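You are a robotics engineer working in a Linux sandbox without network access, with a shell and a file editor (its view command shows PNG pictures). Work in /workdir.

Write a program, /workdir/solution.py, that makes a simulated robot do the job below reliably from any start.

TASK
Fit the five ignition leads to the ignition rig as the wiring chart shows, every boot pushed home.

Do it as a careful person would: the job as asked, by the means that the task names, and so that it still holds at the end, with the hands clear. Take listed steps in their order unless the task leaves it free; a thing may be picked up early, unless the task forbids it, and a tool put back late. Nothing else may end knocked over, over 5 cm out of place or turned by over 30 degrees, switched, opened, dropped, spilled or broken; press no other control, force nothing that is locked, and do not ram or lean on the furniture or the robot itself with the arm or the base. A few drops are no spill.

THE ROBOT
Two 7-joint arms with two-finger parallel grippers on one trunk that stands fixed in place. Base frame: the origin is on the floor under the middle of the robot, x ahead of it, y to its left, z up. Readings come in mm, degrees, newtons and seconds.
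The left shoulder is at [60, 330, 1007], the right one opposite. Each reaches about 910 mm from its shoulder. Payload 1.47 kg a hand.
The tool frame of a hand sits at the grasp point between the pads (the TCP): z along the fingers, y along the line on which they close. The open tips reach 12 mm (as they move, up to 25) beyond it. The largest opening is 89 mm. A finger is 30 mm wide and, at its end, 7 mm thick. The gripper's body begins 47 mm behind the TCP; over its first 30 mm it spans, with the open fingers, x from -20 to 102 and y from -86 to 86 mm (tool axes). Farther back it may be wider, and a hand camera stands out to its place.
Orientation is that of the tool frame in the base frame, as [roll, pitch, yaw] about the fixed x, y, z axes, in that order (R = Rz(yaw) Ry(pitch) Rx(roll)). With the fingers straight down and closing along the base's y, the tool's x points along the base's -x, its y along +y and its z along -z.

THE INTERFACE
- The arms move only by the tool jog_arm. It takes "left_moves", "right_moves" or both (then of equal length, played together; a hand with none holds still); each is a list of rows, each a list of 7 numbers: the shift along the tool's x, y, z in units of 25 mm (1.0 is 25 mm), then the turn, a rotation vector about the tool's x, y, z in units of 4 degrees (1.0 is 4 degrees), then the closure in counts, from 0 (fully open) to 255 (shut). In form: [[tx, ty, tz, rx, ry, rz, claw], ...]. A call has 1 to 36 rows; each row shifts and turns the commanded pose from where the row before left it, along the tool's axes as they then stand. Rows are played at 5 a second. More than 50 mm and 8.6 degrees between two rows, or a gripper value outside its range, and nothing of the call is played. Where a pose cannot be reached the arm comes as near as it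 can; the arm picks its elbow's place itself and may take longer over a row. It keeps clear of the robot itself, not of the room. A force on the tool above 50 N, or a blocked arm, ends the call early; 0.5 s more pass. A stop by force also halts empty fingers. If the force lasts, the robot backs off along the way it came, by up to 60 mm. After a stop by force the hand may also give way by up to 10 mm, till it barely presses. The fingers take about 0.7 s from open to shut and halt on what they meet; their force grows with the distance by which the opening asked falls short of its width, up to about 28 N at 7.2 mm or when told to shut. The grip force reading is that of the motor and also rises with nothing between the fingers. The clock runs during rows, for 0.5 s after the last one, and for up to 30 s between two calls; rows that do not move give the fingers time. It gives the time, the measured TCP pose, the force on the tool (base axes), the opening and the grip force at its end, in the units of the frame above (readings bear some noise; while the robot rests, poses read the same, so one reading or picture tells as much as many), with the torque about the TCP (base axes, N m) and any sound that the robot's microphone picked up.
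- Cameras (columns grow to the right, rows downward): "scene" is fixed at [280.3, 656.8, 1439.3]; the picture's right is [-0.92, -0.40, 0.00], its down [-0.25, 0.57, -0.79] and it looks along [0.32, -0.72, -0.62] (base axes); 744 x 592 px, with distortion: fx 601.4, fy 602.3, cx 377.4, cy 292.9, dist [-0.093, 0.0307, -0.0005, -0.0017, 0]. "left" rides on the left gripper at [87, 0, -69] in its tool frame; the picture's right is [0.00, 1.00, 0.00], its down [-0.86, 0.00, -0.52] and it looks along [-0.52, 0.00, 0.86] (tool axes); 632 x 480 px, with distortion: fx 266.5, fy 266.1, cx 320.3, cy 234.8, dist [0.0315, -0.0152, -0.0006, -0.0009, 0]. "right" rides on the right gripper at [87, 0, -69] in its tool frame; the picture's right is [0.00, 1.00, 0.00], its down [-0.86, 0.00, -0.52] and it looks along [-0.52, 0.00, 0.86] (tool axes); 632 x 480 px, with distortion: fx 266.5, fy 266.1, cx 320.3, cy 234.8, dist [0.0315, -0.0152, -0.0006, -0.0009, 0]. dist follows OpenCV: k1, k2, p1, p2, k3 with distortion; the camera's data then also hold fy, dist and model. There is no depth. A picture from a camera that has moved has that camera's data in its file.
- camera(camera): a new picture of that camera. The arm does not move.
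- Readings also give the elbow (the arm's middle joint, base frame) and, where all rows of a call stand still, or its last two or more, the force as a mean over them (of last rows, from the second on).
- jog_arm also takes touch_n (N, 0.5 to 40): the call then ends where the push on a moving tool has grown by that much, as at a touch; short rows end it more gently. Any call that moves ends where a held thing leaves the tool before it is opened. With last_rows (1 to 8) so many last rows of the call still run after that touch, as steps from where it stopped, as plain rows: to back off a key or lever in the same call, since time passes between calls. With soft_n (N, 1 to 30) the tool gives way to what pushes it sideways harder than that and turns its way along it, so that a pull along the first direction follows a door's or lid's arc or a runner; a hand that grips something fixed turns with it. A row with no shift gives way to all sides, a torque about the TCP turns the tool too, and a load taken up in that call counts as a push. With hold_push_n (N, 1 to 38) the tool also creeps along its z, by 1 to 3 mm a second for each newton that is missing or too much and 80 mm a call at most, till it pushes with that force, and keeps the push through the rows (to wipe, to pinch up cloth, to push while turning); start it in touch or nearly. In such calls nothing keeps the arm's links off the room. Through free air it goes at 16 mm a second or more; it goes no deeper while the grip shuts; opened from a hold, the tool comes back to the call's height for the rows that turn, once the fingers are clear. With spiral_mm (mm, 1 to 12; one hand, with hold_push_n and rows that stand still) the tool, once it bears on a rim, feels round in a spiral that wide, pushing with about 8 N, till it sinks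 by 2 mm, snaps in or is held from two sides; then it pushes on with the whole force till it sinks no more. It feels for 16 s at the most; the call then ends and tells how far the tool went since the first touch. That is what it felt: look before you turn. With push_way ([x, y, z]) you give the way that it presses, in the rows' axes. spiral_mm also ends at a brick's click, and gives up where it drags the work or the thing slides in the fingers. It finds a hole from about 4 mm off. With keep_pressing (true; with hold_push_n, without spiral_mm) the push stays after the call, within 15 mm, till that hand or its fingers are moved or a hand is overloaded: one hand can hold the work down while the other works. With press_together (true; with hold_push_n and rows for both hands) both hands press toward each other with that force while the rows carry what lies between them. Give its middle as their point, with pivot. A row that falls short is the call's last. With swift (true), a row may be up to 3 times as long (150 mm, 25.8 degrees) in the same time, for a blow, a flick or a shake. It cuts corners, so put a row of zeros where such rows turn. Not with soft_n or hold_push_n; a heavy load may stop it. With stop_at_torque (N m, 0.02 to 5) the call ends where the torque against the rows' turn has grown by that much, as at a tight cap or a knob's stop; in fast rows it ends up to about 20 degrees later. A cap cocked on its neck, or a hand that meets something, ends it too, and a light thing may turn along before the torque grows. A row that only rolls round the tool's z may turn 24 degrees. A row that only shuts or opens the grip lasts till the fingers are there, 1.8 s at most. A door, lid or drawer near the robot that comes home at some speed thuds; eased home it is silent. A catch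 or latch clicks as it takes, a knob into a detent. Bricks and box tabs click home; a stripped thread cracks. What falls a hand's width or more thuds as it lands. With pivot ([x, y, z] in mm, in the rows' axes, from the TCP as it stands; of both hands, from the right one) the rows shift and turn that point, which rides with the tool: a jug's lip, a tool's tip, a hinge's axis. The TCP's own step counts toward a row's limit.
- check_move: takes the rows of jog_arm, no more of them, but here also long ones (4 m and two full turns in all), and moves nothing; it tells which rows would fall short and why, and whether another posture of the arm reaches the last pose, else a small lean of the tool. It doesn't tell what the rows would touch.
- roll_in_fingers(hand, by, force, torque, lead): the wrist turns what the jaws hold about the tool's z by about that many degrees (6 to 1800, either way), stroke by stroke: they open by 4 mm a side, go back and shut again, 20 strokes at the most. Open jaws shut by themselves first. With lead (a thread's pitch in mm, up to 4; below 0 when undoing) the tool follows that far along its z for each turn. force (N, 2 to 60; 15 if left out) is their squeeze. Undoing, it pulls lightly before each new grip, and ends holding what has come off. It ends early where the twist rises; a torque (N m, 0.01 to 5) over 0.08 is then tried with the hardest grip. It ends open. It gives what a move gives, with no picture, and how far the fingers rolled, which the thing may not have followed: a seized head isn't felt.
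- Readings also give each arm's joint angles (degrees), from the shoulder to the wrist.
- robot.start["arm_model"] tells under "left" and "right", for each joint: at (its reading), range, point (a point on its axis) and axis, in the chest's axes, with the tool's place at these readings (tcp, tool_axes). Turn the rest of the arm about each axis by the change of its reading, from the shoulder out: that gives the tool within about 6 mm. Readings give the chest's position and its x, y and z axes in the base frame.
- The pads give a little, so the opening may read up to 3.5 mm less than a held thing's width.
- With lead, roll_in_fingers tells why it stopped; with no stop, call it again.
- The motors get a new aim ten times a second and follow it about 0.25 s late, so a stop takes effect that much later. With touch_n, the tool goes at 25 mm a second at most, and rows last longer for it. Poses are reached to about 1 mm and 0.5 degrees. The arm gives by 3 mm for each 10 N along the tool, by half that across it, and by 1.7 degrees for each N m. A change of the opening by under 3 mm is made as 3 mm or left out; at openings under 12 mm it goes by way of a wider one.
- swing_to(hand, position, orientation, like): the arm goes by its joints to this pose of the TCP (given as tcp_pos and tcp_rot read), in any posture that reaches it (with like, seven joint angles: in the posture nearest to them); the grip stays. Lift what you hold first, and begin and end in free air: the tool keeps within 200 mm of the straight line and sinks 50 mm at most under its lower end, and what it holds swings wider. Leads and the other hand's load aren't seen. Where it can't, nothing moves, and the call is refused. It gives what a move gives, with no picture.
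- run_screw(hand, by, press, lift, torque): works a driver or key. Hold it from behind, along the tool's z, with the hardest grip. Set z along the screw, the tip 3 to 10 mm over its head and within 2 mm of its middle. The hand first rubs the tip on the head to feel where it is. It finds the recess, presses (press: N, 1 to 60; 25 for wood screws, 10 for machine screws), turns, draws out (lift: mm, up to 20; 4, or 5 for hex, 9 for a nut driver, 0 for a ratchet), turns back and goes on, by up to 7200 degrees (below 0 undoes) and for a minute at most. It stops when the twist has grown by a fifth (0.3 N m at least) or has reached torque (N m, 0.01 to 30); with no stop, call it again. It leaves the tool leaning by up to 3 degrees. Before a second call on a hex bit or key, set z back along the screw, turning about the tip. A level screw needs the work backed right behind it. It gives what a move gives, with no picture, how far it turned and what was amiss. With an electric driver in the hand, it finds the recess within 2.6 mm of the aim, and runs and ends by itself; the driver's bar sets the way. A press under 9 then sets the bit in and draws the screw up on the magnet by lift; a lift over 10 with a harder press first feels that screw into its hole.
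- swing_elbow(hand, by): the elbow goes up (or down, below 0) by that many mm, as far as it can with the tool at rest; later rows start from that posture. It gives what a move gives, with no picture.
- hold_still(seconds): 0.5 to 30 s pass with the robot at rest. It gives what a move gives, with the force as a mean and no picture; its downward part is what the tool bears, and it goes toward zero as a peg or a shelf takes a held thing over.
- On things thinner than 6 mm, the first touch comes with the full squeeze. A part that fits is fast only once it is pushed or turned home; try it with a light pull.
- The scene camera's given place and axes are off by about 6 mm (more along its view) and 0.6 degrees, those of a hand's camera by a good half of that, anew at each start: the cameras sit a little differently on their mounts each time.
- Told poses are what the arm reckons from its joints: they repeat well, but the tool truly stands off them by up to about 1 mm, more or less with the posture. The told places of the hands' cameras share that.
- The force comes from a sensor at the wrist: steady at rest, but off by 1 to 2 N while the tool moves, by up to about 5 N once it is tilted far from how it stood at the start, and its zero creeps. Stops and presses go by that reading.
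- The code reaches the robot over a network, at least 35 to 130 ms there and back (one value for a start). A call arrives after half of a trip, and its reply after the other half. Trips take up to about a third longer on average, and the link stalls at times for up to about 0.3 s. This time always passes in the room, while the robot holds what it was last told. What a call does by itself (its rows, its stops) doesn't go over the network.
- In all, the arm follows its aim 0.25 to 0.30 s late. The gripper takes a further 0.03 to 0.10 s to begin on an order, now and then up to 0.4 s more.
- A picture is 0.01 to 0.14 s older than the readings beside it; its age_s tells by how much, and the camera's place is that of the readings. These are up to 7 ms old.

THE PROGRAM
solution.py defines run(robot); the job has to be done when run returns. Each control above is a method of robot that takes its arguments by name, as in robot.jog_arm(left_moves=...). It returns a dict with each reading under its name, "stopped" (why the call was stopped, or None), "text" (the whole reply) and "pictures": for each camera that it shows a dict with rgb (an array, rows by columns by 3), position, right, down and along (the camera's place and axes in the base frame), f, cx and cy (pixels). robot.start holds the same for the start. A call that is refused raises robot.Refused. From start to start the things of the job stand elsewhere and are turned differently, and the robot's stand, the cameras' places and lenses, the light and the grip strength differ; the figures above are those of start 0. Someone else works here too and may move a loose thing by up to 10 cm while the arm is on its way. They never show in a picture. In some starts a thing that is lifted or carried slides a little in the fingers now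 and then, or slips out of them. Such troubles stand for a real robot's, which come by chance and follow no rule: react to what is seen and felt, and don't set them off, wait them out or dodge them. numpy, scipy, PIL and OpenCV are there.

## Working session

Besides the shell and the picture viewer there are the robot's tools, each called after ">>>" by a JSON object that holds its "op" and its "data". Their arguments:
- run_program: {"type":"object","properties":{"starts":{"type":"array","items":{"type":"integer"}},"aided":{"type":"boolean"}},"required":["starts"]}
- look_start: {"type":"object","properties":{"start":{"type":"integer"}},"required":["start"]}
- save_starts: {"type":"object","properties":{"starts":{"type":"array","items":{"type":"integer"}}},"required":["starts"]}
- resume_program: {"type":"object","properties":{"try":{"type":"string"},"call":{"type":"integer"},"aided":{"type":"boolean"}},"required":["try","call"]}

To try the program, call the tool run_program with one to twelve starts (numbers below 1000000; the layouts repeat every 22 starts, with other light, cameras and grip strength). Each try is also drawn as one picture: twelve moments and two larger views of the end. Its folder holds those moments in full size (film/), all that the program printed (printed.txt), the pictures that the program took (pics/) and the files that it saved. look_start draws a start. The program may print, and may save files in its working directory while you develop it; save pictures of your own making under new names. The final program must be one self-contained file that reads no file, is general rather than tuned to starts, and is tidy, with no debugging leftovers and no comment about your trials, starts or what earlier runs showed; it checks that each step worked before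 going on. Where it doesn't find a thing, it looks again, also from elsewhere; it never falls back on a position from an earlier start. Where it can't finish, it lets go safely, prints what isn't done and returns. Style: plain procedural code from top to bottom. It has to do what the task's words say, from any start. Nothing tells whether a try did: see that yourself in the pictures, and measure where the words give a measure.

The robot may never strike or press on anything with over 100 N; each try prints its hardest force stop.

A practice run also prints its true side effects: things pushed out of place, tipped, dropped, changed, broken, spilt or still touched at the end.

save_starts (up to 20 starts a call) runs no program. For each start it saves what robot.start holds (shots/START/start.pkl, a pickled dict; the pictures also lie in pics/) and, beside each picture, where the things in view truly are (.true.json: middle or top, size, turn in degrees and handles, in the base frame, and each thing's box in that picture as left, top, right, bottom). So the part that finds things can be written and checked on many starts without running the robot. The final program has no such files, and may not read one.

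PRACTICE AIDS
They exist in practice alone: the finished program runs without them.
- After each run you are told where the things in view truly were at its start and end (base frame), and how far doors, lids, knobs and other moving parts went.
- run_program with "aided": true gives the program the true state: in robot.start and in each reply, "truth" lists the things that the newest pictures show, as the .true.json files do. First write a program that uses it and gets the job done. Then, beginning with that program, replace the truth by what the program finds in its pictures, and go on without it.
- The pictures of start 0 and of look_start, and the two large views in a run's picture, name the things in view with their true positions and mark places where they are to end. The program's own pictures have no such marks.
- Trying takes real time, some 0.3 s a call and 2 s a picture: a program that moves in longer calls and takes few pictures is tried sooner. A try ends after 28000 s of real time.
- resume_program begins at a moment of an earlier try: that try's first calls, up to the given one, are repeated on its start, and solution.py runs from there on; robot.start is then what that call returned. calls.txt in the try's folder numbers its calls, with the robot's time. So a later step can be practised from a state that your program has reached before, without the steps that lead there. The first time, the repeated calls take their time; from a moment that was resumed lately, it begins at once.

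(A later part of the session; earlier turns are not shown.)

```bash
cd /workdir && ls && wc -l src/* && cat build.sh && cat src/a_head.py src/b_geom.py
```

```text
__pycache__
build.sh
dev
old
pics
runs
shots
solution.py
src
src_v1
src_v2
start0
v
   63 src/a_head.py
  124 src/b_geom.py
   90 src/c_rig.py
   36 src/d_chart.py
  176 src/e_leads.py
  114 src/f_move.py
   66 src/g_setup.py
  193 src/h_plan.py
  226 src/i_hands.py
  155 src/j_run.py
   72 src/z_dev.py
 1315 total
#!/bin/bash
cd /workdir
if [ "$1" = final ]; then
  cat src/[a-y]_*.py | grep -v '#DEV' | sed 's/  #FINAL//' > solution.py
else
  cat src/[a-y]_*.py src/z_dev.py $2 | grep -v '#FINAL' > solution.py
fi
python -m py_compile solution.py && wc -l solution.py
"""Fit the five ignition leads to the ignition rig as its wiring chart shows.

Lengths are in mm and angles in degrees. A pose is a pair (place, axes). Unless said otherwise, all is in the
rig's frame: its origin is the mouth of the distributor's middle tower, x points into the rig, y left and z up.
"""
import itertools
from collections import Counter
from types import SimpleNamespace

import cv2
import numpy as np
from scipy.optimize import least_squares, linear_sum_assignment, minimize
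from scipy.spatial.transform import Rotation

AHEAD, LEFT, UP = np.eye(3)

# The robot.
HANDS = ("left", "right")
SIDE = {"left": 1.0, "right": -1.0}
CAMERA_MOUNT = np.array([87.0, 0.0, -69.0])
CAMERA_AXIS = np.array([-0.518, 0.0, 0.855])
FULL_OPENING = 88.8
FINGER_LENGTH, FINGER_THICKNESS, RIB_START = 25.0, 7.0, 11.0
SHOULDER = np.array([60.0, 330.0, 1007.0])
EASY_JOINTS = [0.0, 15.0, 0.0, 100.0, 0.0, 80.0, -165.0]
WRIST_BEHIND, WRIST_OFFSET, WRIST_REACH = 247.0, 76.0, 649.0

# The rig: where the sockets lie along its front, and how far the bench is below them.
SOCKETS = {"1": 325.0, "2": 265.0, "3": 205.0, "4": 145.0, "A": 60.0, "B": 30.0,
           "middle": 0.0, "C": -30.0, "D": -60.0, "coil": -140.0}
RED_SOCKETS = set("1234ABCD")
CAP_CENTRE = np.array([54.0, 0.0, 20.0])
BENCH = -59.2
CHART_CENTRE, CHART_LEAN = np.array([260.0, 100.0, 75.0]), 22.0
RIG_BOXES = [([0, -180, -60], [140, 385, -52]), ([0, 115, -60], [140, 355, 26]), ([20, 115, -60], [140, 355, 54]),
             ([0, -72, -60], [140, 72, 28]), ([0, -170, -60], [140, -110, 31])]
FIRST_GUESS = np.array([640.0, -65.0, 798.0])
CARRY_HEIGHT = 45.0

# The leads: a boot's radius, and how far its parts lie ahead of its centre.
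LONG = SimpleNamespace(radius=9.0, tip=33.0, front=13.5, rear=-29.0, tail=-41.5, grip=-11.0)
SHORT = SimpleNamespace(radius=8.0, tip=22.5, front=10.0, rear=-19.0, tail=-31.0, grip=-10.0)
CABLE = SimpleNamespace(radius=3.5, grip=0.0)
CABLE_LENGTH = {"red": 470.0, "blue": 279.0}
SPAN = {"red": 538.0, "blue": 337.0}

# Colours, against the bench's grey: hue, its tolerance and the least saturation.
COLOURS = {"brown": (35.0, 17.0, 0.28), "brass": (85.0, 27.0, 0.3), "red": (3.0, 15.0, 0.5), "blue": (222.0, 25.0, 0.35)}
BROWN, BRASS, RED, BLUE = range(4)
CHANNEL, SHINE = {"red": RED, "blue": BLUE}, {"red": 4, "blue": 5}

# The map of the bench has cells of 1 mm.
MAP_X, MAP_Y = np.arange(-310.0, 110.0), np.arange(-540.0, 600.0)
MAP_HEIGHT = BENCH + 7.0
PATH_STEP = 4.0


class Setback(Exception):
    """A step did not work, but another try may."""


class Stuck(Exception):
    """The job cannot be carried on."""


# ---------------------------------------------------------------- geometry

def length(v):
    return np.linalg.norm(v, axis=-1)


def unit(v):
    return v / np.maximum(length(v), 1e-9)[..., None]


def wrap(angle):
    return (angle + 180.0) % 360.0 - 180.0


def ramp(value, low, high):
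    return np.clip((value - low) / (high - low), 0.0, 1.0)


def grid(xs, ys, zs):
    return np.stack(np.meshgrid(xs, ys, zs, indexing="ij"), -1).squeeze()


def direction(heading, pitch=0.0):
    h, p = np.broadcast_arrays(np.radians(heading), np.radians(pitch))
    return np.stack([np.cos(h) * np.cos(p), np.sin(h) * np.cos(p), np.sin(p)], -1)


def heading_of(v):
    return np.degrees(np.arctan2(v[..., 1], v[..., 0]))


def turn_about_z(angle):
    return Rotation.from_euler("z", angle, degrees=True).as_matrix()


def tool_axes(heading, lean=0.0, roll=0.0):
    """Fingers down with the camera behind them, leaned forward and rolled to the right about the heading."""
    return Rotation.from_euler("ZXY", [heading, roll, -lean], degrees=True).as_matrix() @ np.diag([-1.0, 1.0, -1.0])


def tool_angles(hand, axes):
    """Heading, lean and roll of these axes, with the heading in the range that this hand's wrist can turn through."""
    heading, roll, lean = Rotation.from_matrix(axes @ np.diag([-1.0, 1.0, -1.0])).as_euler("ZXY", degrees=True)
    return np.array([160.0 * SIDE[hand] + wrap(heading - 160.0 * SIDE[hand]), -lean, roll])


def angle_between(axes, other):
    return float(np.degrees(Rotation.from_matrix(axes.T @ other).magnitude()))


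def compose(frame, pose):
    """A pose that is given in a frame, as seen from outside that frame."""
    return frame[0] + frame[1] @ pose[0], frame[1] @ pose[1]


def relative(frame, pose):
    """A pose as seen from a frame."""
    return frame[1].T @ (pose[0] - frame[0]), frame[1].T @ pose[1]


def shifted(pose, shift):
    return pose[0] + shift, pose[1]


def mouth(socket):
    return SOCKETS[socket] * LEFT


# ---------------------------------------------------------------- pictures

def view_of(picture, error, rig):
    """A picture with its camera's pose in the rig's frame, corrected by the camera's mounting error."""
    told = np.asarray(picture["position"]), np.stack([picture["right"], picture["down"], picture["along"]], 1)
    place, axes = relative(rig, compose(told, (error[:3], Rotation.from_rotvec(error[3:], degrees=True).as_matrix())))
    return SimpleNamespace(rgb=picture["rgb"], place=place, axes=axes, focal=np.array([picture["f"], picture["fy"]]),
                           centre=np.array([picture["cx"], picture["cy"]]), dist=np.asarray(picture["dist"], float))


def project(view, points):
    """Pixels of points; those behind or far beside the camera land outside the picture."""
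    q = (points - view.place) @ view.axes
    depth = np.maximum(q[..., 2], 1.0)
    x, y = np.clip(q[..., 0] / depth, -1.6, 1.6), np.clip(q[..., 1] / depth, -1.3, 1.3)
    k1, k2, p1, p2, _ = view.dist
    r2 = x * x + y * y
    gain = 1 + k1 * r2 + k2 * r2 * r2
    u = x * gain + 2 * p1 * x * y + p2 * (r2 + 2 * x * x)
    v = y * gain + p1 * (r2 + 2 * y * y) + 2 * p2 * x * y
    return np.stack([u, v], -1) * view.focal + view.centre


def in_picture(view, points, margin=0.0):
    pixels = project(view, points)
    return np.all((pixels >= margin) & (pixels <= np.array(view.rgb.shape[1::-1]) - 1 - margin), -1)


def sample(image, pixels):
    """Values of an image at a two-dimensional array of pixels."""
    return cv2.remap(image, pixels.astype(np.float32), None, cv2.INTER_LINEAR)


def blurred(image, sigma):
    return cv2.GaussianBlur(image.astype(np.float32), (0, 0), sigma)


def bench_colour(view):
    """The colour of the bench's grey top in this picture."""
    points = grid(np.arange(-270.0, 0.0, 4.0), np.arange(-460.0, 520.0, 4.0), [BENCH])
    colours = sample(view.rgb, project(view, points)).reshape(-1, 3).astype(np.float32)
    colours = colours[colours.min(1) > np.maximum(40.0, 0.7 * colours.max(1))]
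    return np.median(colours, 0) if len(colours) > 30 else np.full(3, 160.0, np.float32)


def colour_shares(rgb, grey):
    """How far each pixel shows each of the COLOURS, and the shine along the top of a red or blue cable, from 0 to 1."""
    red, green, blue = np.moveaxis(np.log(blurred(rgb, 0.6) / grey + 0.03), -1, 0)
    hue, saturation = np.degrees(np.arctan2(green - blue, red - green)), np.hypot(green - blue, red - green)
    shares = [ramp(tolerance - np.abs(wrap(hue - middle)), -4.0, 4.0) * ramp(saturation, least - 0.15, least + 0.15)
              for middle, tolerance, least in COLOURS.values()]
    for lit in (rgb[..., 0] * ramp(shares[RED], 0.3, 0.8), rgb[..., 2] * ramp(shares[BLUE], 0.3, 0.8)):
        shares.append(ramp(lit / np.maximum(cv2.dilate(lit, np.ones((9, 9))), 40.0), 0.7, 0.97))
    return np.dstack(shares).astype(np.float32)
```

```bash
cd /workdir && cat src/f_move.py src/g_setup.py
```

```text
# ---------------------------------------------------------------- moving the arms

def pose_of(job, hand):
    rotation = Rotation.from_euler("xyz", job.reading[hand + "_tcp_rot"], degrees=True)
    return relative(job.rig, (np.array(job.reading[hand + "_tcp_pos"], float), rotation.as_matrix()))


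def force_on(job, hand):
    return job.rig[1].T @ np.array(job.reading[hand + "_contact_force"], float)


def rows_along(track, opening):
    """Rows that lead along a track, each point of which is a place followed by heading, lean and roll."""
    poses = [(point[:3], tool_axes(*point[3:])) for point in track]
    steps = [relative(pose, following) for pose, following in zip(poses, poses[1:])]
    return [[*(shift / 25.0).tolist(), *(Rotation.from_matrix(turn).as_rotvec(degrees=True) / 4.0).tolist(),
             255.0 * (1.0 - opening / FULL_OPENING)] for shift, turn in steps]


def play(job, rows, **options):
    """Play rows for one hand or both. True if nothing stopped them; a Setback if a hand lost what it held."""
    for first in range(0, max(map(len, rows.values())), 36):
        job.reading = job.robot.jog_arm(**{hand + "_moves": rows[hand][first:first + 36] for hand in rows}, **options)
        trace(job, rows, options)  #DEV
        job.snaps += "snap" in job.reading["text"]
        lost = [hand for hand, grasp in job.held.items() if job.reading[hand + "_width"] < 0.8 * grasp.part.kind.radius]
        for hand in lost:
            del job.held[hand]
        if lost:
            raise Setback(f"the lead slipped out of the {lost[0]} hand")
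        if job.reading["stopped"]:
            return False
    return True


def try_move(job, goals, step=45.0, rest=0, **options):
    """Move hands together, each straight to its goal. True if they got there."""
    ways = {hand: np.array([np.r_[place, tool_angles(hand, axes)] for place, axes in (pose_of(job, hand), goal)])
            for hand, goal in goals.items()}
    count = max(max(length((end - start)[:3]) / step, length((end - start)[3:]) / 7.0) for start, end in ways.values())
    weights = np.r_[0.4, np.ones(int(np.ceil(count))), 0.4] if count > 1 else np.ones(1)
    shares = np.r_[0.0, np.cumsum(weights) / weights.sum(), np.ones(rest)]
    rows = {hand: rows_along(start + np.outer(shares, end - start), job.opening[hand]) for hand, (start, end) in ways.items()}
    return play(job, rows, **options) and all(
        length(pose_of(job, hand)[0] - place) < 8.0 and angle_between(pose_of(job, hand)[1], axes) < 4.0
        for hand, (place, axes) in goals.items())


def move(job, goals, **options):
    if not try_move(job, goals, **options):
        raise Setback(job.reading["stopped"] or "an arm fell short of its goal")


def nudge(job, hand, shift, **options):
    return try_move(job, {hand: shifted(pose_of(job, hand), shift)}, **options)


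def set_opening(job, hand, opening):
    job.opening[hand] = opening
    nudge(job, hand, np.zeros(3), rest=1)


def swing(job, hand, pose):
    """Bring an empty hand that is in free air to a pose, with its arm's joints far from their ends."""
    place, axes = compose(job.rig, pose)
    try:
        job.reading = job.robot.swing_to(hand=hand, position=place.tolist(), like=EASY_JOINTS,
                                         orientation=Rotation.from_matrix(axes).as_euler("xyz", degrees=True).tolist())
        trace(job, [hand], {})  #DEV
    except job.robot.Refused as refusal:  #DEV
        log('REFUSED', refusal); try_move(job, {hand: pose})  #DEV
    except job.robot.Refused:
        try_move(job, {hand: pose})


def withdraw(job, hand):
    """Draw an empty hand back along its fingers, lift it over the rig and take it to its resting pose."""
    if pose_of(job, hand)[0][2] < 50.0:
        nudge(job, hand, -28.0 * pose_of(job, hand)[1][:, 2], step=15.0)
    if pose_of(job, hand)[0][2] < 45.0:
        nudge(job, hand, (60.0 - pose_of(job, hand)[0][2]) * UP, step=25.0)
    job.opening[hand] = FULL_OPENING
    arrived = try_move(job, {hand: resting_pose(hand)})
    joints = job.reading[hand + "_joint angles"]
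    if not arrived or abs(joints[2]) > 45.0 or joints[6] > 0.0:
        swing(job, hand, resting_pose(hand))


def look(job, hand):
    view = view_of(take_picture(job, hand), job.camera_error[hand], job.rig)
    view.shares = colour_shares(view.rgb, bench_colour(view))
    return view


def take_picture(job, hand):
    return keep(job, hand, job.robot.camera(camera=hand))  #DEV
    return job.robot.camera(camera=hand)["pictures"][hand]


def pose_looking_at(target, axes, distance):
    """The tool pose whose camera has the target in the middle of its picture."""
    return target - axes @ (CAMERA_MOUNT + distance * CAMERA_AXIS), axes


def pose_over(hand, x, y):
    """The tool pose whose camera looks down on the bench from high over this spot."""
    axes = tool_axes(8.0 * SIDE[hand], -8.0)
    return np.array([x, y, 271.0]) - axes @ CAMERA_MOUNT, axes


def resting_pose(hand):
    return pose_over(hand, -200.0, 100.0 + 330.0 * SIDE[hand])


# ---------------------------------------------------------------- getting to know the place

def find_rig(job):
    """Find the distributor from above and make sure of it by the rings of its towers."""
    for hand in HANDS:
        swing(job, hand, shifted(resting_pose(hand), 40.0 * UP))
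    for x, y in ((-120.0, -5.0), (-80.0, -185.0), (-80.0, 145.0), (0.0, -35.0), (-200.0, -35.0)):
        try_move(job, {"right": (np.array([x, y, 232.0]), tool_axes(0.0, 20.0))}, rest=1)
        origin = find_cap(look(job, "right"))
        if origin is None:
            continue
        try_move(job, {"right": pose_looking_at(origin + mouth("C"), tool_axes(0.0, 22.0), 205.0)}, rest=2)
        picture = take_picture(job, "right")
        rings, rig = find_rings(picture, job.camera_error["right"], compose(job.rig, (origin, np.eye(3))),
                                np.arange(-20.0, 21.0, 2.5), np.arange(-9.0, 10.0, 3.0))
        log('guess', origin, rig[0], list(rings))  #DEV
        if len(rings) >= 4:
            job.rig = rig
            return [("right", picture, rings)]
    raise Stuck("the ignition rig was not found")


def calibrate(job, sightings):
    """Look at the sockets from several sides with each hand; this places the rig and the cameras exactly."""
    for hand, along in (("right", -30.0), ("left", 235.0)):
        side, good = SIDE[hand], 0
        for heading, lean, roll, distance in ((0, 12, 25, 195), (0, 38, 0, 150), (25, 25, 0, 165), (0, 12, -22, 200),
                                              (0, 8, 0, 185), (12, 30, 15, 180), (0, 25, -12, 180), (0, 20, 0, 175)):
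            axes = tool_axes(side * heading, lean, side * roll)
            try_move(job, {hand: pose_looking_at(along * LEFT, axes, distance)}, rest=2)
            picture = take_picture(job, hand)
            rings, _ = find_rings(picture, job.camera_error[hand], job.rig, np.arange(-12.0, 13.0, 2.0))
            if len(rings) >= 3:
                sightings.append((hand, picture, rings))
                good += 1
                miss = adjust(job, sightings)
                log(hand, list(rings), round(miss, 2), job.rig[0].round(1), job.camera_error[hand].round(2))  #DEV
                if good >= 5 and miss < 0.6:
                    break
        withdraw(job, hand)
        if good < 3:
            raise Stuck(f"the {hand} hand's camera does not see the rig's sockets")


def read_chart(job):
    """The pairs (tower, cylinder) that the red leads are to join."""
    for x, y, z, lean in ((40, 110, 200, 45), (10, 20, 200, 50), (10, 160, 220, 45), (-40, 80, 180, 55), (60, 60, 230, 35)):
        try_move(job, {"right": (np.array([x, y, z], float), tool_axes(0.0, lean))}, rest=1)
        wiring = wiring_in(look(job, "right"))
        if wiring:
            return wiring
    raise Stuck("the wiring chart could not be read")


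def survey(job):
    """Pictures of the whole bench, taken with both hands."""
    views = []
    for hand in HANDS:
        withdraw(job, hand)
    for hand in HANDS:
        for y in (110.0, 330.0):
            try_move(job, {hand: pose_over(hand, -200.0, 100.0 + y * SIDE[hand])}, rest=1)
            views.append(look(job, hand))
    return views
```

```bash
cd /workdir && cat src/h_plan.py
```

```text
# ---------------------------------------------------------------- choosing how to hold

def hand_for(colour, side):
    """The left hand serves the cylinder head; the right one the distributor and the coil."""
    return side if colour == "red" else "right"


def reach_to_spare(job, hand, pose):
    """How much farther the arm could go at this pose, without stretching too far or crossing to the other arm's side."""
    place, axes = pose
    wrist = job.rig[0] + (place - WRIST_BEHIND * axes[:, 2]) @ job.rig[1].T - SHOULDER * [1.0, SIDE[hand], 1.0]
    along = wrist @ job.rig[1] @ axes[:, 2]
    return np.minimum(WRIST_REACH - np.hypot(along, np.sqrt(length(wrist) ** 2 - along ** 2) - WRIST_OFFSET),
                      100.0 + SIDE[hand] * (place[..., 1] - 110.0))


def gripper_points(opening):
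    """Points on the gripper's outline in the tool's frame: fingers and their links, camera and motor."""
    levels = np.arange(-60.0, 26.0, 5.0)
    widths = opening / 2 + np.interp(levels, [-53, -43, -35, -25, -10, 5, 25], [53, 49, 35, 28, 15, 8, 7])
    parts = [grid(np.linspace(-1, 1, 5) * (15.0 if z > -15 else 20.0), [-width, width], [z]) for z, width in zip(levels, widths)]
    parts += [grid(np.linspace(20, 102, 7), np.linspace(-30, 30, 5), [-47.0]), grid([-50.0], np.linspace(-35, 35, 6), [-70.0, -110.0])]
    return np.vstack([part.reshape(-1, 3) for part in parts])


def clearance(pose, opening, sockets):
    """How far the gripper stays from the rig and from boots that sit in these sockets."""
    boxes = RIG_BOXES + [(mouth(socket) + [-45, -8, -60], mouth(socket) + [0, 8, 7]) for socket in sockets]
    points = pose[0] + gripper_points(opening) @ pose[1].T
    return min(length(np.maximum(np.maximum(low - points, points - high), 0.0)).min() for low, high in boxes)


def under_loops(points, sockets):
    """How deep points lie under the loops of cable that hang from these sockets; below 0 a hand can work there freely."""
    ys, (x, y, _) = [SOCKETS[socket] for socket in sockets], np.moveaxis(points, -1, 0)
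    return np.minimum(y - min(ys, default=np.inf) + 45.0, max(ys, default=0.0) + 55.0 - y) - 0.8 * np.maximum(-120.0 - x, 0.0)


def draw_path(image, points, value, thickness):
    cv2.polylines(image, [np.stack(cells_of(points)[::-1], -1).astype(np.int32)], False, value, thickness)


def height_map(job, shares, boots):
    """How high things stand above the bench in each cell of its map. Cable among the loops may hang high up."""
    cable = np.where(under_loops(grid(MAP_X, MAP_Y, [BENCH]), job.seated) > 20.0, 30.0, 2.0 * CABLE.radius)
    heights = np.maximum(cable * (shares[..., RED] + shares[..., BLUE] > 0.5), 16.0 * (cv2.blur(shares[..., BROWN], (3, 3)) > 0.6))
    for boot in boots:
        draw_path(heights, point_on(boot, np.array([[boot.kind.front], [boot.kind.tip - 5.0]])), 13.0, 9)
    return heights


def grasp_on(hand, part, along, lean, roll, heights):
    """A grasp on a boot or a piece of cable, as deep as the bench and the things beside the part allow.

    Its depth is how far the fingertips pass the part's axis; its offset is the part's centre in the tool's frame.
    The hand is turned half round if its wrist cannot point the way that the part does.
    """
    turn = 180.0 * (abs(wrap(part.heading - 78.0 * SIDE[hand])) > 90.0)
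    axes = tool_axes(part.heading + turn, lean + (-part.pitch if turn else part.pitch), roll)
    point, opening = point_on(part, along), 2 * part.kind.radius + 7.0
    depth = 6.5
    for sign, (spread, widths, rise) in itertools.product((-1.0, 1.0), ((15.0, [1.5, 4.0, 6.5], 0.0), (10.0, [10.0, 14.0, 18.0], RIB_START))):
        corners = grid(np.linspace(-spread, spread, 16), sign * (opening / 2 + np.array(widths)), [-rise]).reshape(-1, 3) @ axes.T + point
        room = np.sort(corners[:, 2] - BENCH - heights[cells_of(corners)])
        depth = min(depth, (room[2] - 1.2) / -axes[2, 2])
    place = point - axes[:, 2] * (FINGER_LENGTH - depth)
    return SimpleNamespace(hand=hand, part=part, along=along, turn=turn, lean=lean, roll=roll, opening=opening, depth=depth,
                           pose=(place, axes), offset=(part.centre - place) @ axes)


def pose_holding(grasp, centre, heading, roll=0.0):
    """The tool pose that puts the held part level at this place."""
    axes = tool_axes(heading + grasp.turn, grasp.lean, roll)
    return centre - axes @ grasp.offset, axes


def home_pose(job, grasp, socket):
    """The most upright tool pose with the held boot home in this socket; None if the arm cannot get there."""
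    for roll in np.arange(0.0, 25.0, 4.0):
        pose = pose_holding(grasp, mouth(socket) - grasp.part.kind.front * AHEAD, 0.0, -SIDE[grasp.hand] * roll)
        if reach_to_spare(job, grasp.hand, pose) > 20.0 and clearance(pose, grasp.opening - 4.0, job.seated - {socket}) > 0.5:
            return pose
    return None


def best_grasp(job, hand, part, heights, socket=None):
    """The best way for a hand to take a part, or None. Given a socket, it has to serve for pushing the boot in there."""
    if socket:
        options, least = itertools.product([0.0, -4.0], [0.0, 5.0, 10.0, -15.0], [0.0, -7.0, 7.0, -14.0, 14.0]), 2.0
    elif part.kind == CABLE:
        options, least = [(0.0, 0.0, 0.0)], 2.0
    else:
        options, least = itertools.product([0.0, -8.0, 9.0, 18.0], [0.0, 10.0, -15.0], [0.0, -7.0, 7.0, -14.0, 14.0, -21.0, 21.0, -28.0, 28.0]), -1.5
    grasps = []
    for shift, lean, roll in options:
        grasps.append(grasp_on(hand, part, part.kind.grip + shift, lean, roll, heights))
        grasps[-1].cost = (abs(shift) + 1.5 * abs(lean) + 0.5 * abs(roll)) / 20.0 + max(5.5 - grasps[-1].depth, 0.0) / 4.0
    for grasp in sorted(grasps, key=lambda grasp: grasp.cost):
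        if (grasp.depth > least and reach_to_spare(job, hand, grasp.pose) > 15.0
                and clearance(grasp.pose, grasp.opening, job.seated) > 3.0 and (not socket or home_pose(job, grasp, socket))):
            return grasp
    return None


def failures_at(job, part):
    return sum(length(part.centre[:2] - place[:2]) < 12.0 for place in job.failures)


def fitting_grasps(job, lead, sockets):
    """Grasps, by side, on those of a lead's boots that can go straight from where they lie into their sockets."""
    grasps = {side: best_grasp(job, hand_for(lead.colour, side), boot, job.heights, sockets[side])
              for side, boot in lead.ends.items() if not failures_at(job, boot)}
    return {side: grasp for side, grasp in grasps.items() if grasp}


# ---------------------------------------------------------------- choosing where to move a lead that lies badly

def awkwardness(job, hand, centres, headings, heights, loops):
    """How badly a boot would lie for this hand at each of these places, with loops hanging from these sockets; 0 is best."""
    x, y, _ = np.moveaxis(centres, -1, 0)
    bounds = (ramp(x, -95.0, -45.0) * ramp(y, -260.0, -215.0) * ramp(-y, -450.0, -410.0) + ramp(x, -50.0, 20.0)
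              + ramp(-x, 240.0, 275.0) + ramp(y, 465.0, 505.0) + ramp(-y, 455.0, 495.0)
              + 1.5 * ramp(under_loops(centres, loops), -20.0, 20.0) + 0.25 * ramp(under_loops(centres, "D2"), -20.0, 40.0)
              + ramp(-reach_to_spare(job, hand, (centres + 18.0 * UP, tool_axes(0.0))), -40.0, 40.0))
    alongs, crowded = np.arange(-35.0, 26.0, 5.0), np.minimum(heights, 16.0)
    return (4.0 * bounds + 1.5 * patch_mean(crowded, centres, headings, alongs, np.arange(-21.0, 22.0, 3.0))
            + patch_mean(crowded, centres, headings, alongs, np.arange(-36.0, 37.0, 3.0))
            + 0.4 * patch_mean(crowded, centres, headings, np.arange(-140.0, -35.0, 5.0), np.arange(-9.0, 10.0, 3.0)))


def hold_near(job, lead, side):
    """The best grasp at or near one end of a lead, and how far it lies behind that end's boot; None if there is none."""
    hand, boot, path = hand_for(lead.colour, side), lead.ends.get(side), lead.path[::int(SIDE[side])]
    parts = [(boot, 0.0)] if boot else []
    parts += [(SimpleNamespace(kind=CABLE, colour=lead.colour, centre=path[index] * [1.0, 1.0, 0.0] + (BENCH + CABLE.radius) * UP,
                               heading=heading_of(path[index - 3] - path[index + 3]), pitch=0.0), 36.0 + index * PATH_STEP)
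              for index in range(5, int(0.6 * len(path)), 2)]
    holds = []
    for part, behind in parts:
        grasp = best_grasp(job, hand, part, job.heights)
        if grasp:
            grasp.cost += behind / 70.0 + 2.0 * failures_at(job, part)
            holds.append((grasp, behind))
    return min(holds, key=lambda hold: hold[0].cost, default=None)


def best_shift_of(job, lead, bad_sides, loops, anchor=None):
    """The best way to drag a lead so that the boots on its bad sides come to lie well, and the others still do.

    One end is carried to a new place; the other follows if the cable is too short, unless it sits in the anchor socket.
    """
    others = job.heights.copy()
    draw_path(others, lead.path, 0.0, 13)
    for boot in lead.ends.values():
        draw_path(others, point_on(boot, np.array([[boot.kind.tail], [boot.kind.tip]])), 0.0, 25)
    spots = grid(np.arange(-260.0, 1.0, 10.0), np.arange(-480.0, 491.0, 10.0), [BENCH]).reshape(-1, 3)
    best = SimpleNamespace(cost=np.inf)
    for side, far_side in (HANDS, HANDS[::-1]):
        hold = hold_near(job, lead, side) if side in lead.ends or not anchor else None
        if hold is None:
            continue
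        (grasp, behind), path = hold, lead.path[::-int(SIDE[side])] * [1.0, 1.0, 0.0] + BENCH * UP
        far, near = (path[end] + 36.0 * unit(path[end] - path[inner]) for end, inner in ((0, 3), (-1, -4)))
        headings = heading_of(spots - path[len(path) // 3])
        places = spots - behind * direction(headings)
        costs = (grasp.cost + length(spots - near) / 250.0 + awkwardness(job, grasp.hand, spots, headings, others, loops)
                 + 100.0 * (reach_to_spare(job, grasp.hand, (places + 120.0 * UP, tool_axes(0.0))) < 15.0)
                 + 6.0 * (side in bad_sides) * (length(spots - near) < 25.0))
        if anchor:
            costs += 10.0 * ramp(length(spots - mouth(anchor)), SPAN[lead.colour] - 70.0, SPAN[lead.colour] - 20.0)
        else:
            pull = length(spots - far) - SPAN[lead.colour]
            passed = path[np.clip(pull / 2 / PATH_STEP, 0, len(path) - 1).astype(int)]
            followed = spots + SPAN[lead.colour] * unit(passed - spots)
            after = awkwardness(job, hand_for(lead.colour, far_side), followed, heading_of(passed - spots), others, loops)
            stays = pull < (30.0 if far_side in bad_sides else 10.0)
            costs += np.where(stays, 12.0 * (far_side in bad_sides), 0.7 + np.minimum(after, 10.0))
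            costs += 6.0 * ramp(length(near - far) - length(spots - far), 10.0, 160.0)
        index = costs.argmin()
        if costs[index] < best.cost:
            sideways = abs((places[index] - grasp.part.centre) @ direction(grasp.part.heading + 90.0))
            best = SimpleNamespace(cost=costs[index], grasp=grasp, place=places[index], heading=headings[index],
                                   height=BENCH + min(38.0 + 0.4 * sideways + 0.5 * behind, 130.0))
    return best


def spot_aside(job, grasp):
    """A free place for the held end of a lead, within its cable's length of the sockets that its other end may sit in."""
    middle = {"left": 345.0, "right": -135.0}[grasp.hand] if grasp.part.colour == "red" else -215.0
    spots = grid(np.arange(-230.0, -89.0, 10.0), middle + np.array([-20.0, 0.0, 20.0]), [BENCH]).reshape(-1, 3)
    return spots[awkwardness(job, grasp.hand, spots, np.full(len(spots), 90.0 * SIDE[grasp.hand]), job.heights, job.seated).argmin()]
```

```bash
cd /workdir && cat src/i_hands.py
```

```text
# ---------------------------------------------------------------- taking and laying down

def sight_boot(job, view, expected):
    """The expected boot as this view shows it, and the heights of things round it."""
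    shares = bench_map([view])
    boots = find_boots(shares)
    for boot in boots:
        if (boot.kind == expected.kind and length(boot.centre - expected.centre) < 16.0
                and abs(wrap(boot.heading - expected.heading)) < 30.0):
            return boot, height_map(job, shares, boots)
    raise Setback("a boot is no longer where it was seen")


def hover(job, grasp):
    place, axes = grasp.pose
    move(job, {grasp.hand: (place - 60.0 * axes[:, 2], axes)}, rest=1)
    return look(job, grasp.hand)


def aim_at_boot(job, grasp, socket):
    """Look closely at a boot from two sides and choose the grasp anew."""
    hand, boot, heading = grasp.hand, grasp.part, grasp.part.heading + grasp.turn
    roll = 26.0 * np.copysign(1.0, (boot.centre[0] + 190.0) * direction(heading + 90.0)[0])
    try_move(job, {hand: pose_looking_at(boot.centre, tool_axes(heading, -8.0, roll), 250.0)}, rest=1)
    side_view = look(job, hand)
    boot, _ = sight_boot(job, side_view, boot)
    near_view = hover(job, grasp)
    boot, heights = sight_boot(job, near_view, boot)
    boot, quality = refine_boot([side_view, near_view], boot)
    log_truth(job, 'quality %.2f' % quality, boot)  #DEV
    if boot.centre[2] < BENCH + boot.kind.radius + 2.0:
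        boot.centre[2], boot.pitch = BENCH + boot.kind.radius, 0.0
    return best_grasp(job, hand, boot, heights, socket) if quality > 0.45 else None


def aim_at_cable(job, grasp):
    """Look closely at a piece of cable and choose the grasp anew."""
    piece, shares = grasp.part, bench_map([hover(job, grasp)])
    places = piece.centre + np.arange(-6.0, 7.0)[:, None] * direction(piece.heading + 90.0)
    seen = patch_mean(shares[..., CHANNEL[piece.colour]], places, piece.heading, np.arange(-10.0, 11.0, 2.0), np.arange(-4.0, 5.0))
    piece.centre = places[seen.argmax()]
    return best_grasp(job, grasp.hand, piece, height_map(job, shares, [])) if seen.max() > 0.5 else None


def close_on(job, grasp):
    """Come down on a part along the fingers and grip it."""
    hand, (place, axes), radius = grasp.hand, grasp.pose, grasp.part.kind.radius
    log('   GRASP', hand, radius, 'along', grasp.along, 'turn', grasp.turn, 'lean', grasp.lean, 'roll', grasp.roll, 'depth', round(grasp.depth, 1))  #DEV
    job.opening[hand] = grasp.opening
    move(job, {hand: (place - 28.0 * axes[:, 2], axes)}, step=20.0, rest=1)
    if not try_move(job, {hand: grasp.pose}, step=3.0, touch_n=3.0):
        if (place - pose_of(job, hand)[0]) @ axes[:, 2] > max(2.5, grasp.depth - 2.0):
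            raise Setback("a finger came down on something")
        nudge(job, hand, -0.8 * axes[:, 2])
    set_opening(job, hand, 0.0)
    if not radius < job.reading[hand + "_width"] < 2 * radius + 1.5:
        set_opening(job, hand, grasp.opening)
        raise Setback("the fingers missed the lead")
    place, axes = pose_of(job, hand)
    grasp.offset = (grasp.part.centre - place) @ axes * [1.0, 0.0, 1.0] - [0.0, 0.0, 1.0]
    job.held[hand] = grasp


def pick(job, grasp, socket=None):
    """Take a loose boot or a piece of cable off the bench. The place counts as a failure until that has worked."""
    job.failures.append(grasp.part.centre)
    grasp = aim_at_cable(job, grasp) if grasp.part.kind == CABLE else aim_at_boot(job, grasp, socket)
    if grasp is None:
        raise Setback("the lead does not lie free")
    close_on(job, grasp)
    job.failures.pop()


def held_point(job, hand, along=0.0):
    """Where the point lies that is so far ahead of the held part's centre."""
    (place, axes), grasp = pose_of(job, hand), job.held[hand]
    return place + axes @ (grasp.offset + (-along if grasp.turn else along) * direction(180.0, grasp.lean))


def lifted(job, hand, height=CARRY_HEIGHT):
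    return shifted(pose_of(job, hand), (height - held_point(job, hand)[2]) * UP)


def release(job, hand):
    """Let go, opening no wider than the neighbouring sockets allow."""
    set_opening(job, hand, 2 * job.held.pop(hand).part.kind.radius + 3.5)


def lay_down(job, hand):
    """Lower the held part until it or the fingers touch, and let go."""
    try_move(job, {hand: lifted(job, hand, BENCH + job.held[hand].part.kind.radius + 1.0)}, step=5.0, touch_n=3.0)
    release(job, hand)


def carry_to(job, hand, place, heading, height):
    """Drag the held part at this height to a place on the bench, and lay it down there."""
    try_move(job, {hand: lifted(job, hand, height)}, step=5.0, touch_n=8.0)
    low = pose_holding(job.held[hand], place * [1.0, 1.0, 0.0] + (BENCH + 28.0) * UP, heading)
    if try_move(job, {hand: shifted(low, (height - BENCH - 28.0) * (UP - 0.35 * direction(heading)))}, step=5.0, touch_n=8.0):
        try_move(job, {hand: low}, step=5.0, touch_n=5.0)
    lay_down(job, hand)


def shift_lead(job, shift):
    log('   SHIFT', round(shift.cost, 1), shift.grasp.hand, shift.grasp.part.colour, shift.grasp.part.kind.radius, shift.grasp.part.centre, '->', shift.place, round(shift.heading), round(shift.height))  #DEV
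    job.shifts += 1
    pick(job, shift.grasp)
    carry_to(job, shift.grasp.hand, shift.place, shift.heading, shift.height)


def put_away(job, hand):
    """Let go of the lead safely: where it is, if that is just over the bench, or else out in the open."""
    grasp = job.held[hand]
    if held_point(job, hand)[2] < BENCH + 35.0:
        return lay_down(job, hand)
    if grasp.part.kind != CABLE:
        nudge(job, hand, -np.clip(held_point(job, hand, grasp.part.kind.tip)[0] + 15.0, 0.0, 40.0) * AHEAD, step=1.5)
    carry_to(job, hand, spot_aside(job, grasp), 90.0 * SIDE[hand] + grasp.turn, CARRY_HEIGHT)


# ---------------------------------------------------------------- plugging in

def push_home(job, hand, socket):
    """Push the held boot on, giving way sideways, until it snaps in or is stuck on the rim. True if it snapped in."""
    tip, unloaded, snaps, depths = job.held[hand].part.kind.tip, force_on(job, hand), job.snaps, []
    nudge(job, hand, (5.0 - min(held_point(job, hand, tip)[0], 5.0)) * AHEAD, step=1.5, touch_n=5.0)
    for _ in range(26):
        force = force_on(job, hand) - unloaded
        depths.append(held_point(job, hand, tip)[0])
        log('      push', round(depths[-1], 1), force)  #DEV
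        on_rim = depths[-1] < 5.0 and depths[-1] - depths[-3:][0] < 0.6
        if job.snaps > snaps or -force[0] > (12.0 if on_rim else 41.0):
            break
        nudge(job, hand, np.array([2.0, 0.1 * force[1], 0.2 * force[2]]))
    for _ in range(4):
        if (force_on(job, hand) - unloaded)[0] < -3.0:
            nudge(job, hand, (force_on(job, hand) - unloaded) / 5.0)
    if job.snaps > snaps:
        job.snapped.add(socket)
    return job.snaps > snaps


def insert(job, hand, socket):
    """Bring the held boot before its socket and push it home. If it meets the rim, try higher and lower."""
    grasp = job.held[hand]
    home = home_pose(job, grasp, socket)
    if home is None:
        raise Setback(f"socket {socket} is out of reach with this grip")
    before = shifted(home, (grasp.part.kind.front - grasp.part.kind.tip - 5.0) * AHEAD)
    move(job, {hand: shifted(before, CARRY_HEIGHT * UP - 6.0 * AHEAD)}, step=25.0)
    move(job, {hand: shifted(before, -6.0 * AHEAD)}, step=5.0, rest=1, touch_n=6.0)
    log_held(job, hand, 'before')  #DEV
    job.seated.add(socket)
    for rise in (0.0, -3.0, 3.0, -6.0, 6.0):
        move(job, {hand: shifted(before, rise * UP)}, step=3.0, rest=1, touch_n=15.0)
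        if push_home(job, hand, socket):
            log('   INSERT', socket, rise, pose_of(job, hand)[0] - home[0], force_on(job, hand))  #DEV
            release(job, hand)
            withdraw(job, hand)
            job.shifts = 0
            return
        log('   MISSED', socket, rise); log_held(job, hand, 'missed')  #DEV
        move(job, {hand: shifted(before, rise * UP)}, step=1.5)
    job.seated.remove(socket)
    raise Setback(f"the boot did not go into socket {socket}")


def take_seated(job, hand, socket, colour, out=0.0):
    """Grip the boot that sits in a socket, standing out by so much."""
    kind = kind_for(socket)
    boot = SimpleNamespace(kind=kind, colour=colour, centre=mouth(socket) - (kind.front + out) * AHEAD, heading=0.0, pitch=0.0)
    for lean in (0.0, 10.0, 20.0):
        grasp = grasp_on(hand, boot, kind.grip - 1.0, lean, 0.0, job.heights * 0.0)
        home = home_pose(job, grasp, socket)
        if home:
            grasp.pose, grasp.opening = shifted(home, UP - out * AHEAD), grasp.opening - 3.0
            job.opening[hand] = grasp.opening
            move(job, {hand: shifted(grasp.pose, -70.0 * home[1][:, 2])})
            close_on(job, grasp)
            return
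    raise Setback(f"the boot in socket {socket} is out of reach")


def goes_taut(job, sockets):
    """Draw the two ends of a red lead apart, held or seated: only the ends of one and the same lead stop that."""
    def tail(hand):
        kind = kind_for(sockets[hand])
        return held_point(job, hand, kind.tail) if hand in job.held else mouth(sockets[hand]) + (kind.tail - kind.front) * AHEAD

    hand, other = HANDS if "left" in job.held else HANDS[::-1]
    if other not in job.held:
        move(job, {hand: lifted(job, hand)}, step=5.0, touch_n=8.0)
        heading = 102.0 * SIDE[hand]
        spot = tail(other) + (CABLE_LENGTH["red"] - 25.0) * direction(heading) + CARRY_HEIGHT * UP
        try_move(job, {hand: pose_holding(job.held[hand], spot, heading)}, step=5.0, touch_n=5.0)
    apart = tail(hand) - tail(other)
    nudge(job, hand, (CABLE_LENGTH["red"] + 12.0 - length(apart)) * unit(apart), step=1.5 if length(apart) > 440.0 else 4.0, touch_n=4.0)
    log('   TAUT', round(length(apart), 1), round(length(tail(hand) - tail(other)), 1), bool(job.reading["stopped"]))  #DEV
    return bool(job.reading["stopped"])


def fit_red(job, sockets, grasps):
    """Take the loose ends of a red lead, make sure that they belong together, and plug them in."""
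    for hand, grasp in grasps.items():
        pick(job, grasp, sockets[hand])
    move(job, {hand: shifted(pose_of(job, hand), 20.0 * UP - 2.0 * SIDE[hand] * LEFT) for hand in grasps}, step=10.0)
    if not goes_taut(job, sockets):
        job.failures += [held_point(job, hand) for hand in grasps]
        raise Setback("two boots turned out not to belong to one lead")
    move(job, {hand: shifted(lifted(job, hand), -30.0 * SIDE[hand] * LEFT) for hand in grasps}, step=20.0)
    if len(grasps) == 2:
        near = mouth(sockets["right"]) + CARRY_HEIGHT * UP
        move(job, {"right": pose_holding(job.held["right"], near - 70.0 * AHEAD, 0.0),
                   "left": pose_holding(job.held["left"], near + [-125.0, 340.0, 0.0], 45.0)}, step=25.0)
    for hand in sorted(grasps, reverse=True):
        insert(job, hand, sockets[hand])


def fit_blue(job, socket, grasp):
    """Take one end of the blue lead and plug it in."""
    pick(job, grasp, socket)
    move(job, {grasp.hand: lifted(job, grasp.hand)}, step=5.0, touch_n=8.0)
    move(job, {grasp.hand: pose_holding(job.held[grasp.hand], mouth(socket) + [-75.0, -25.0, CARRY_HEIGHT], 0.0)}, step=5.0, touch_n=8.0)
    insert(job, grasp.hand, socket)
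```

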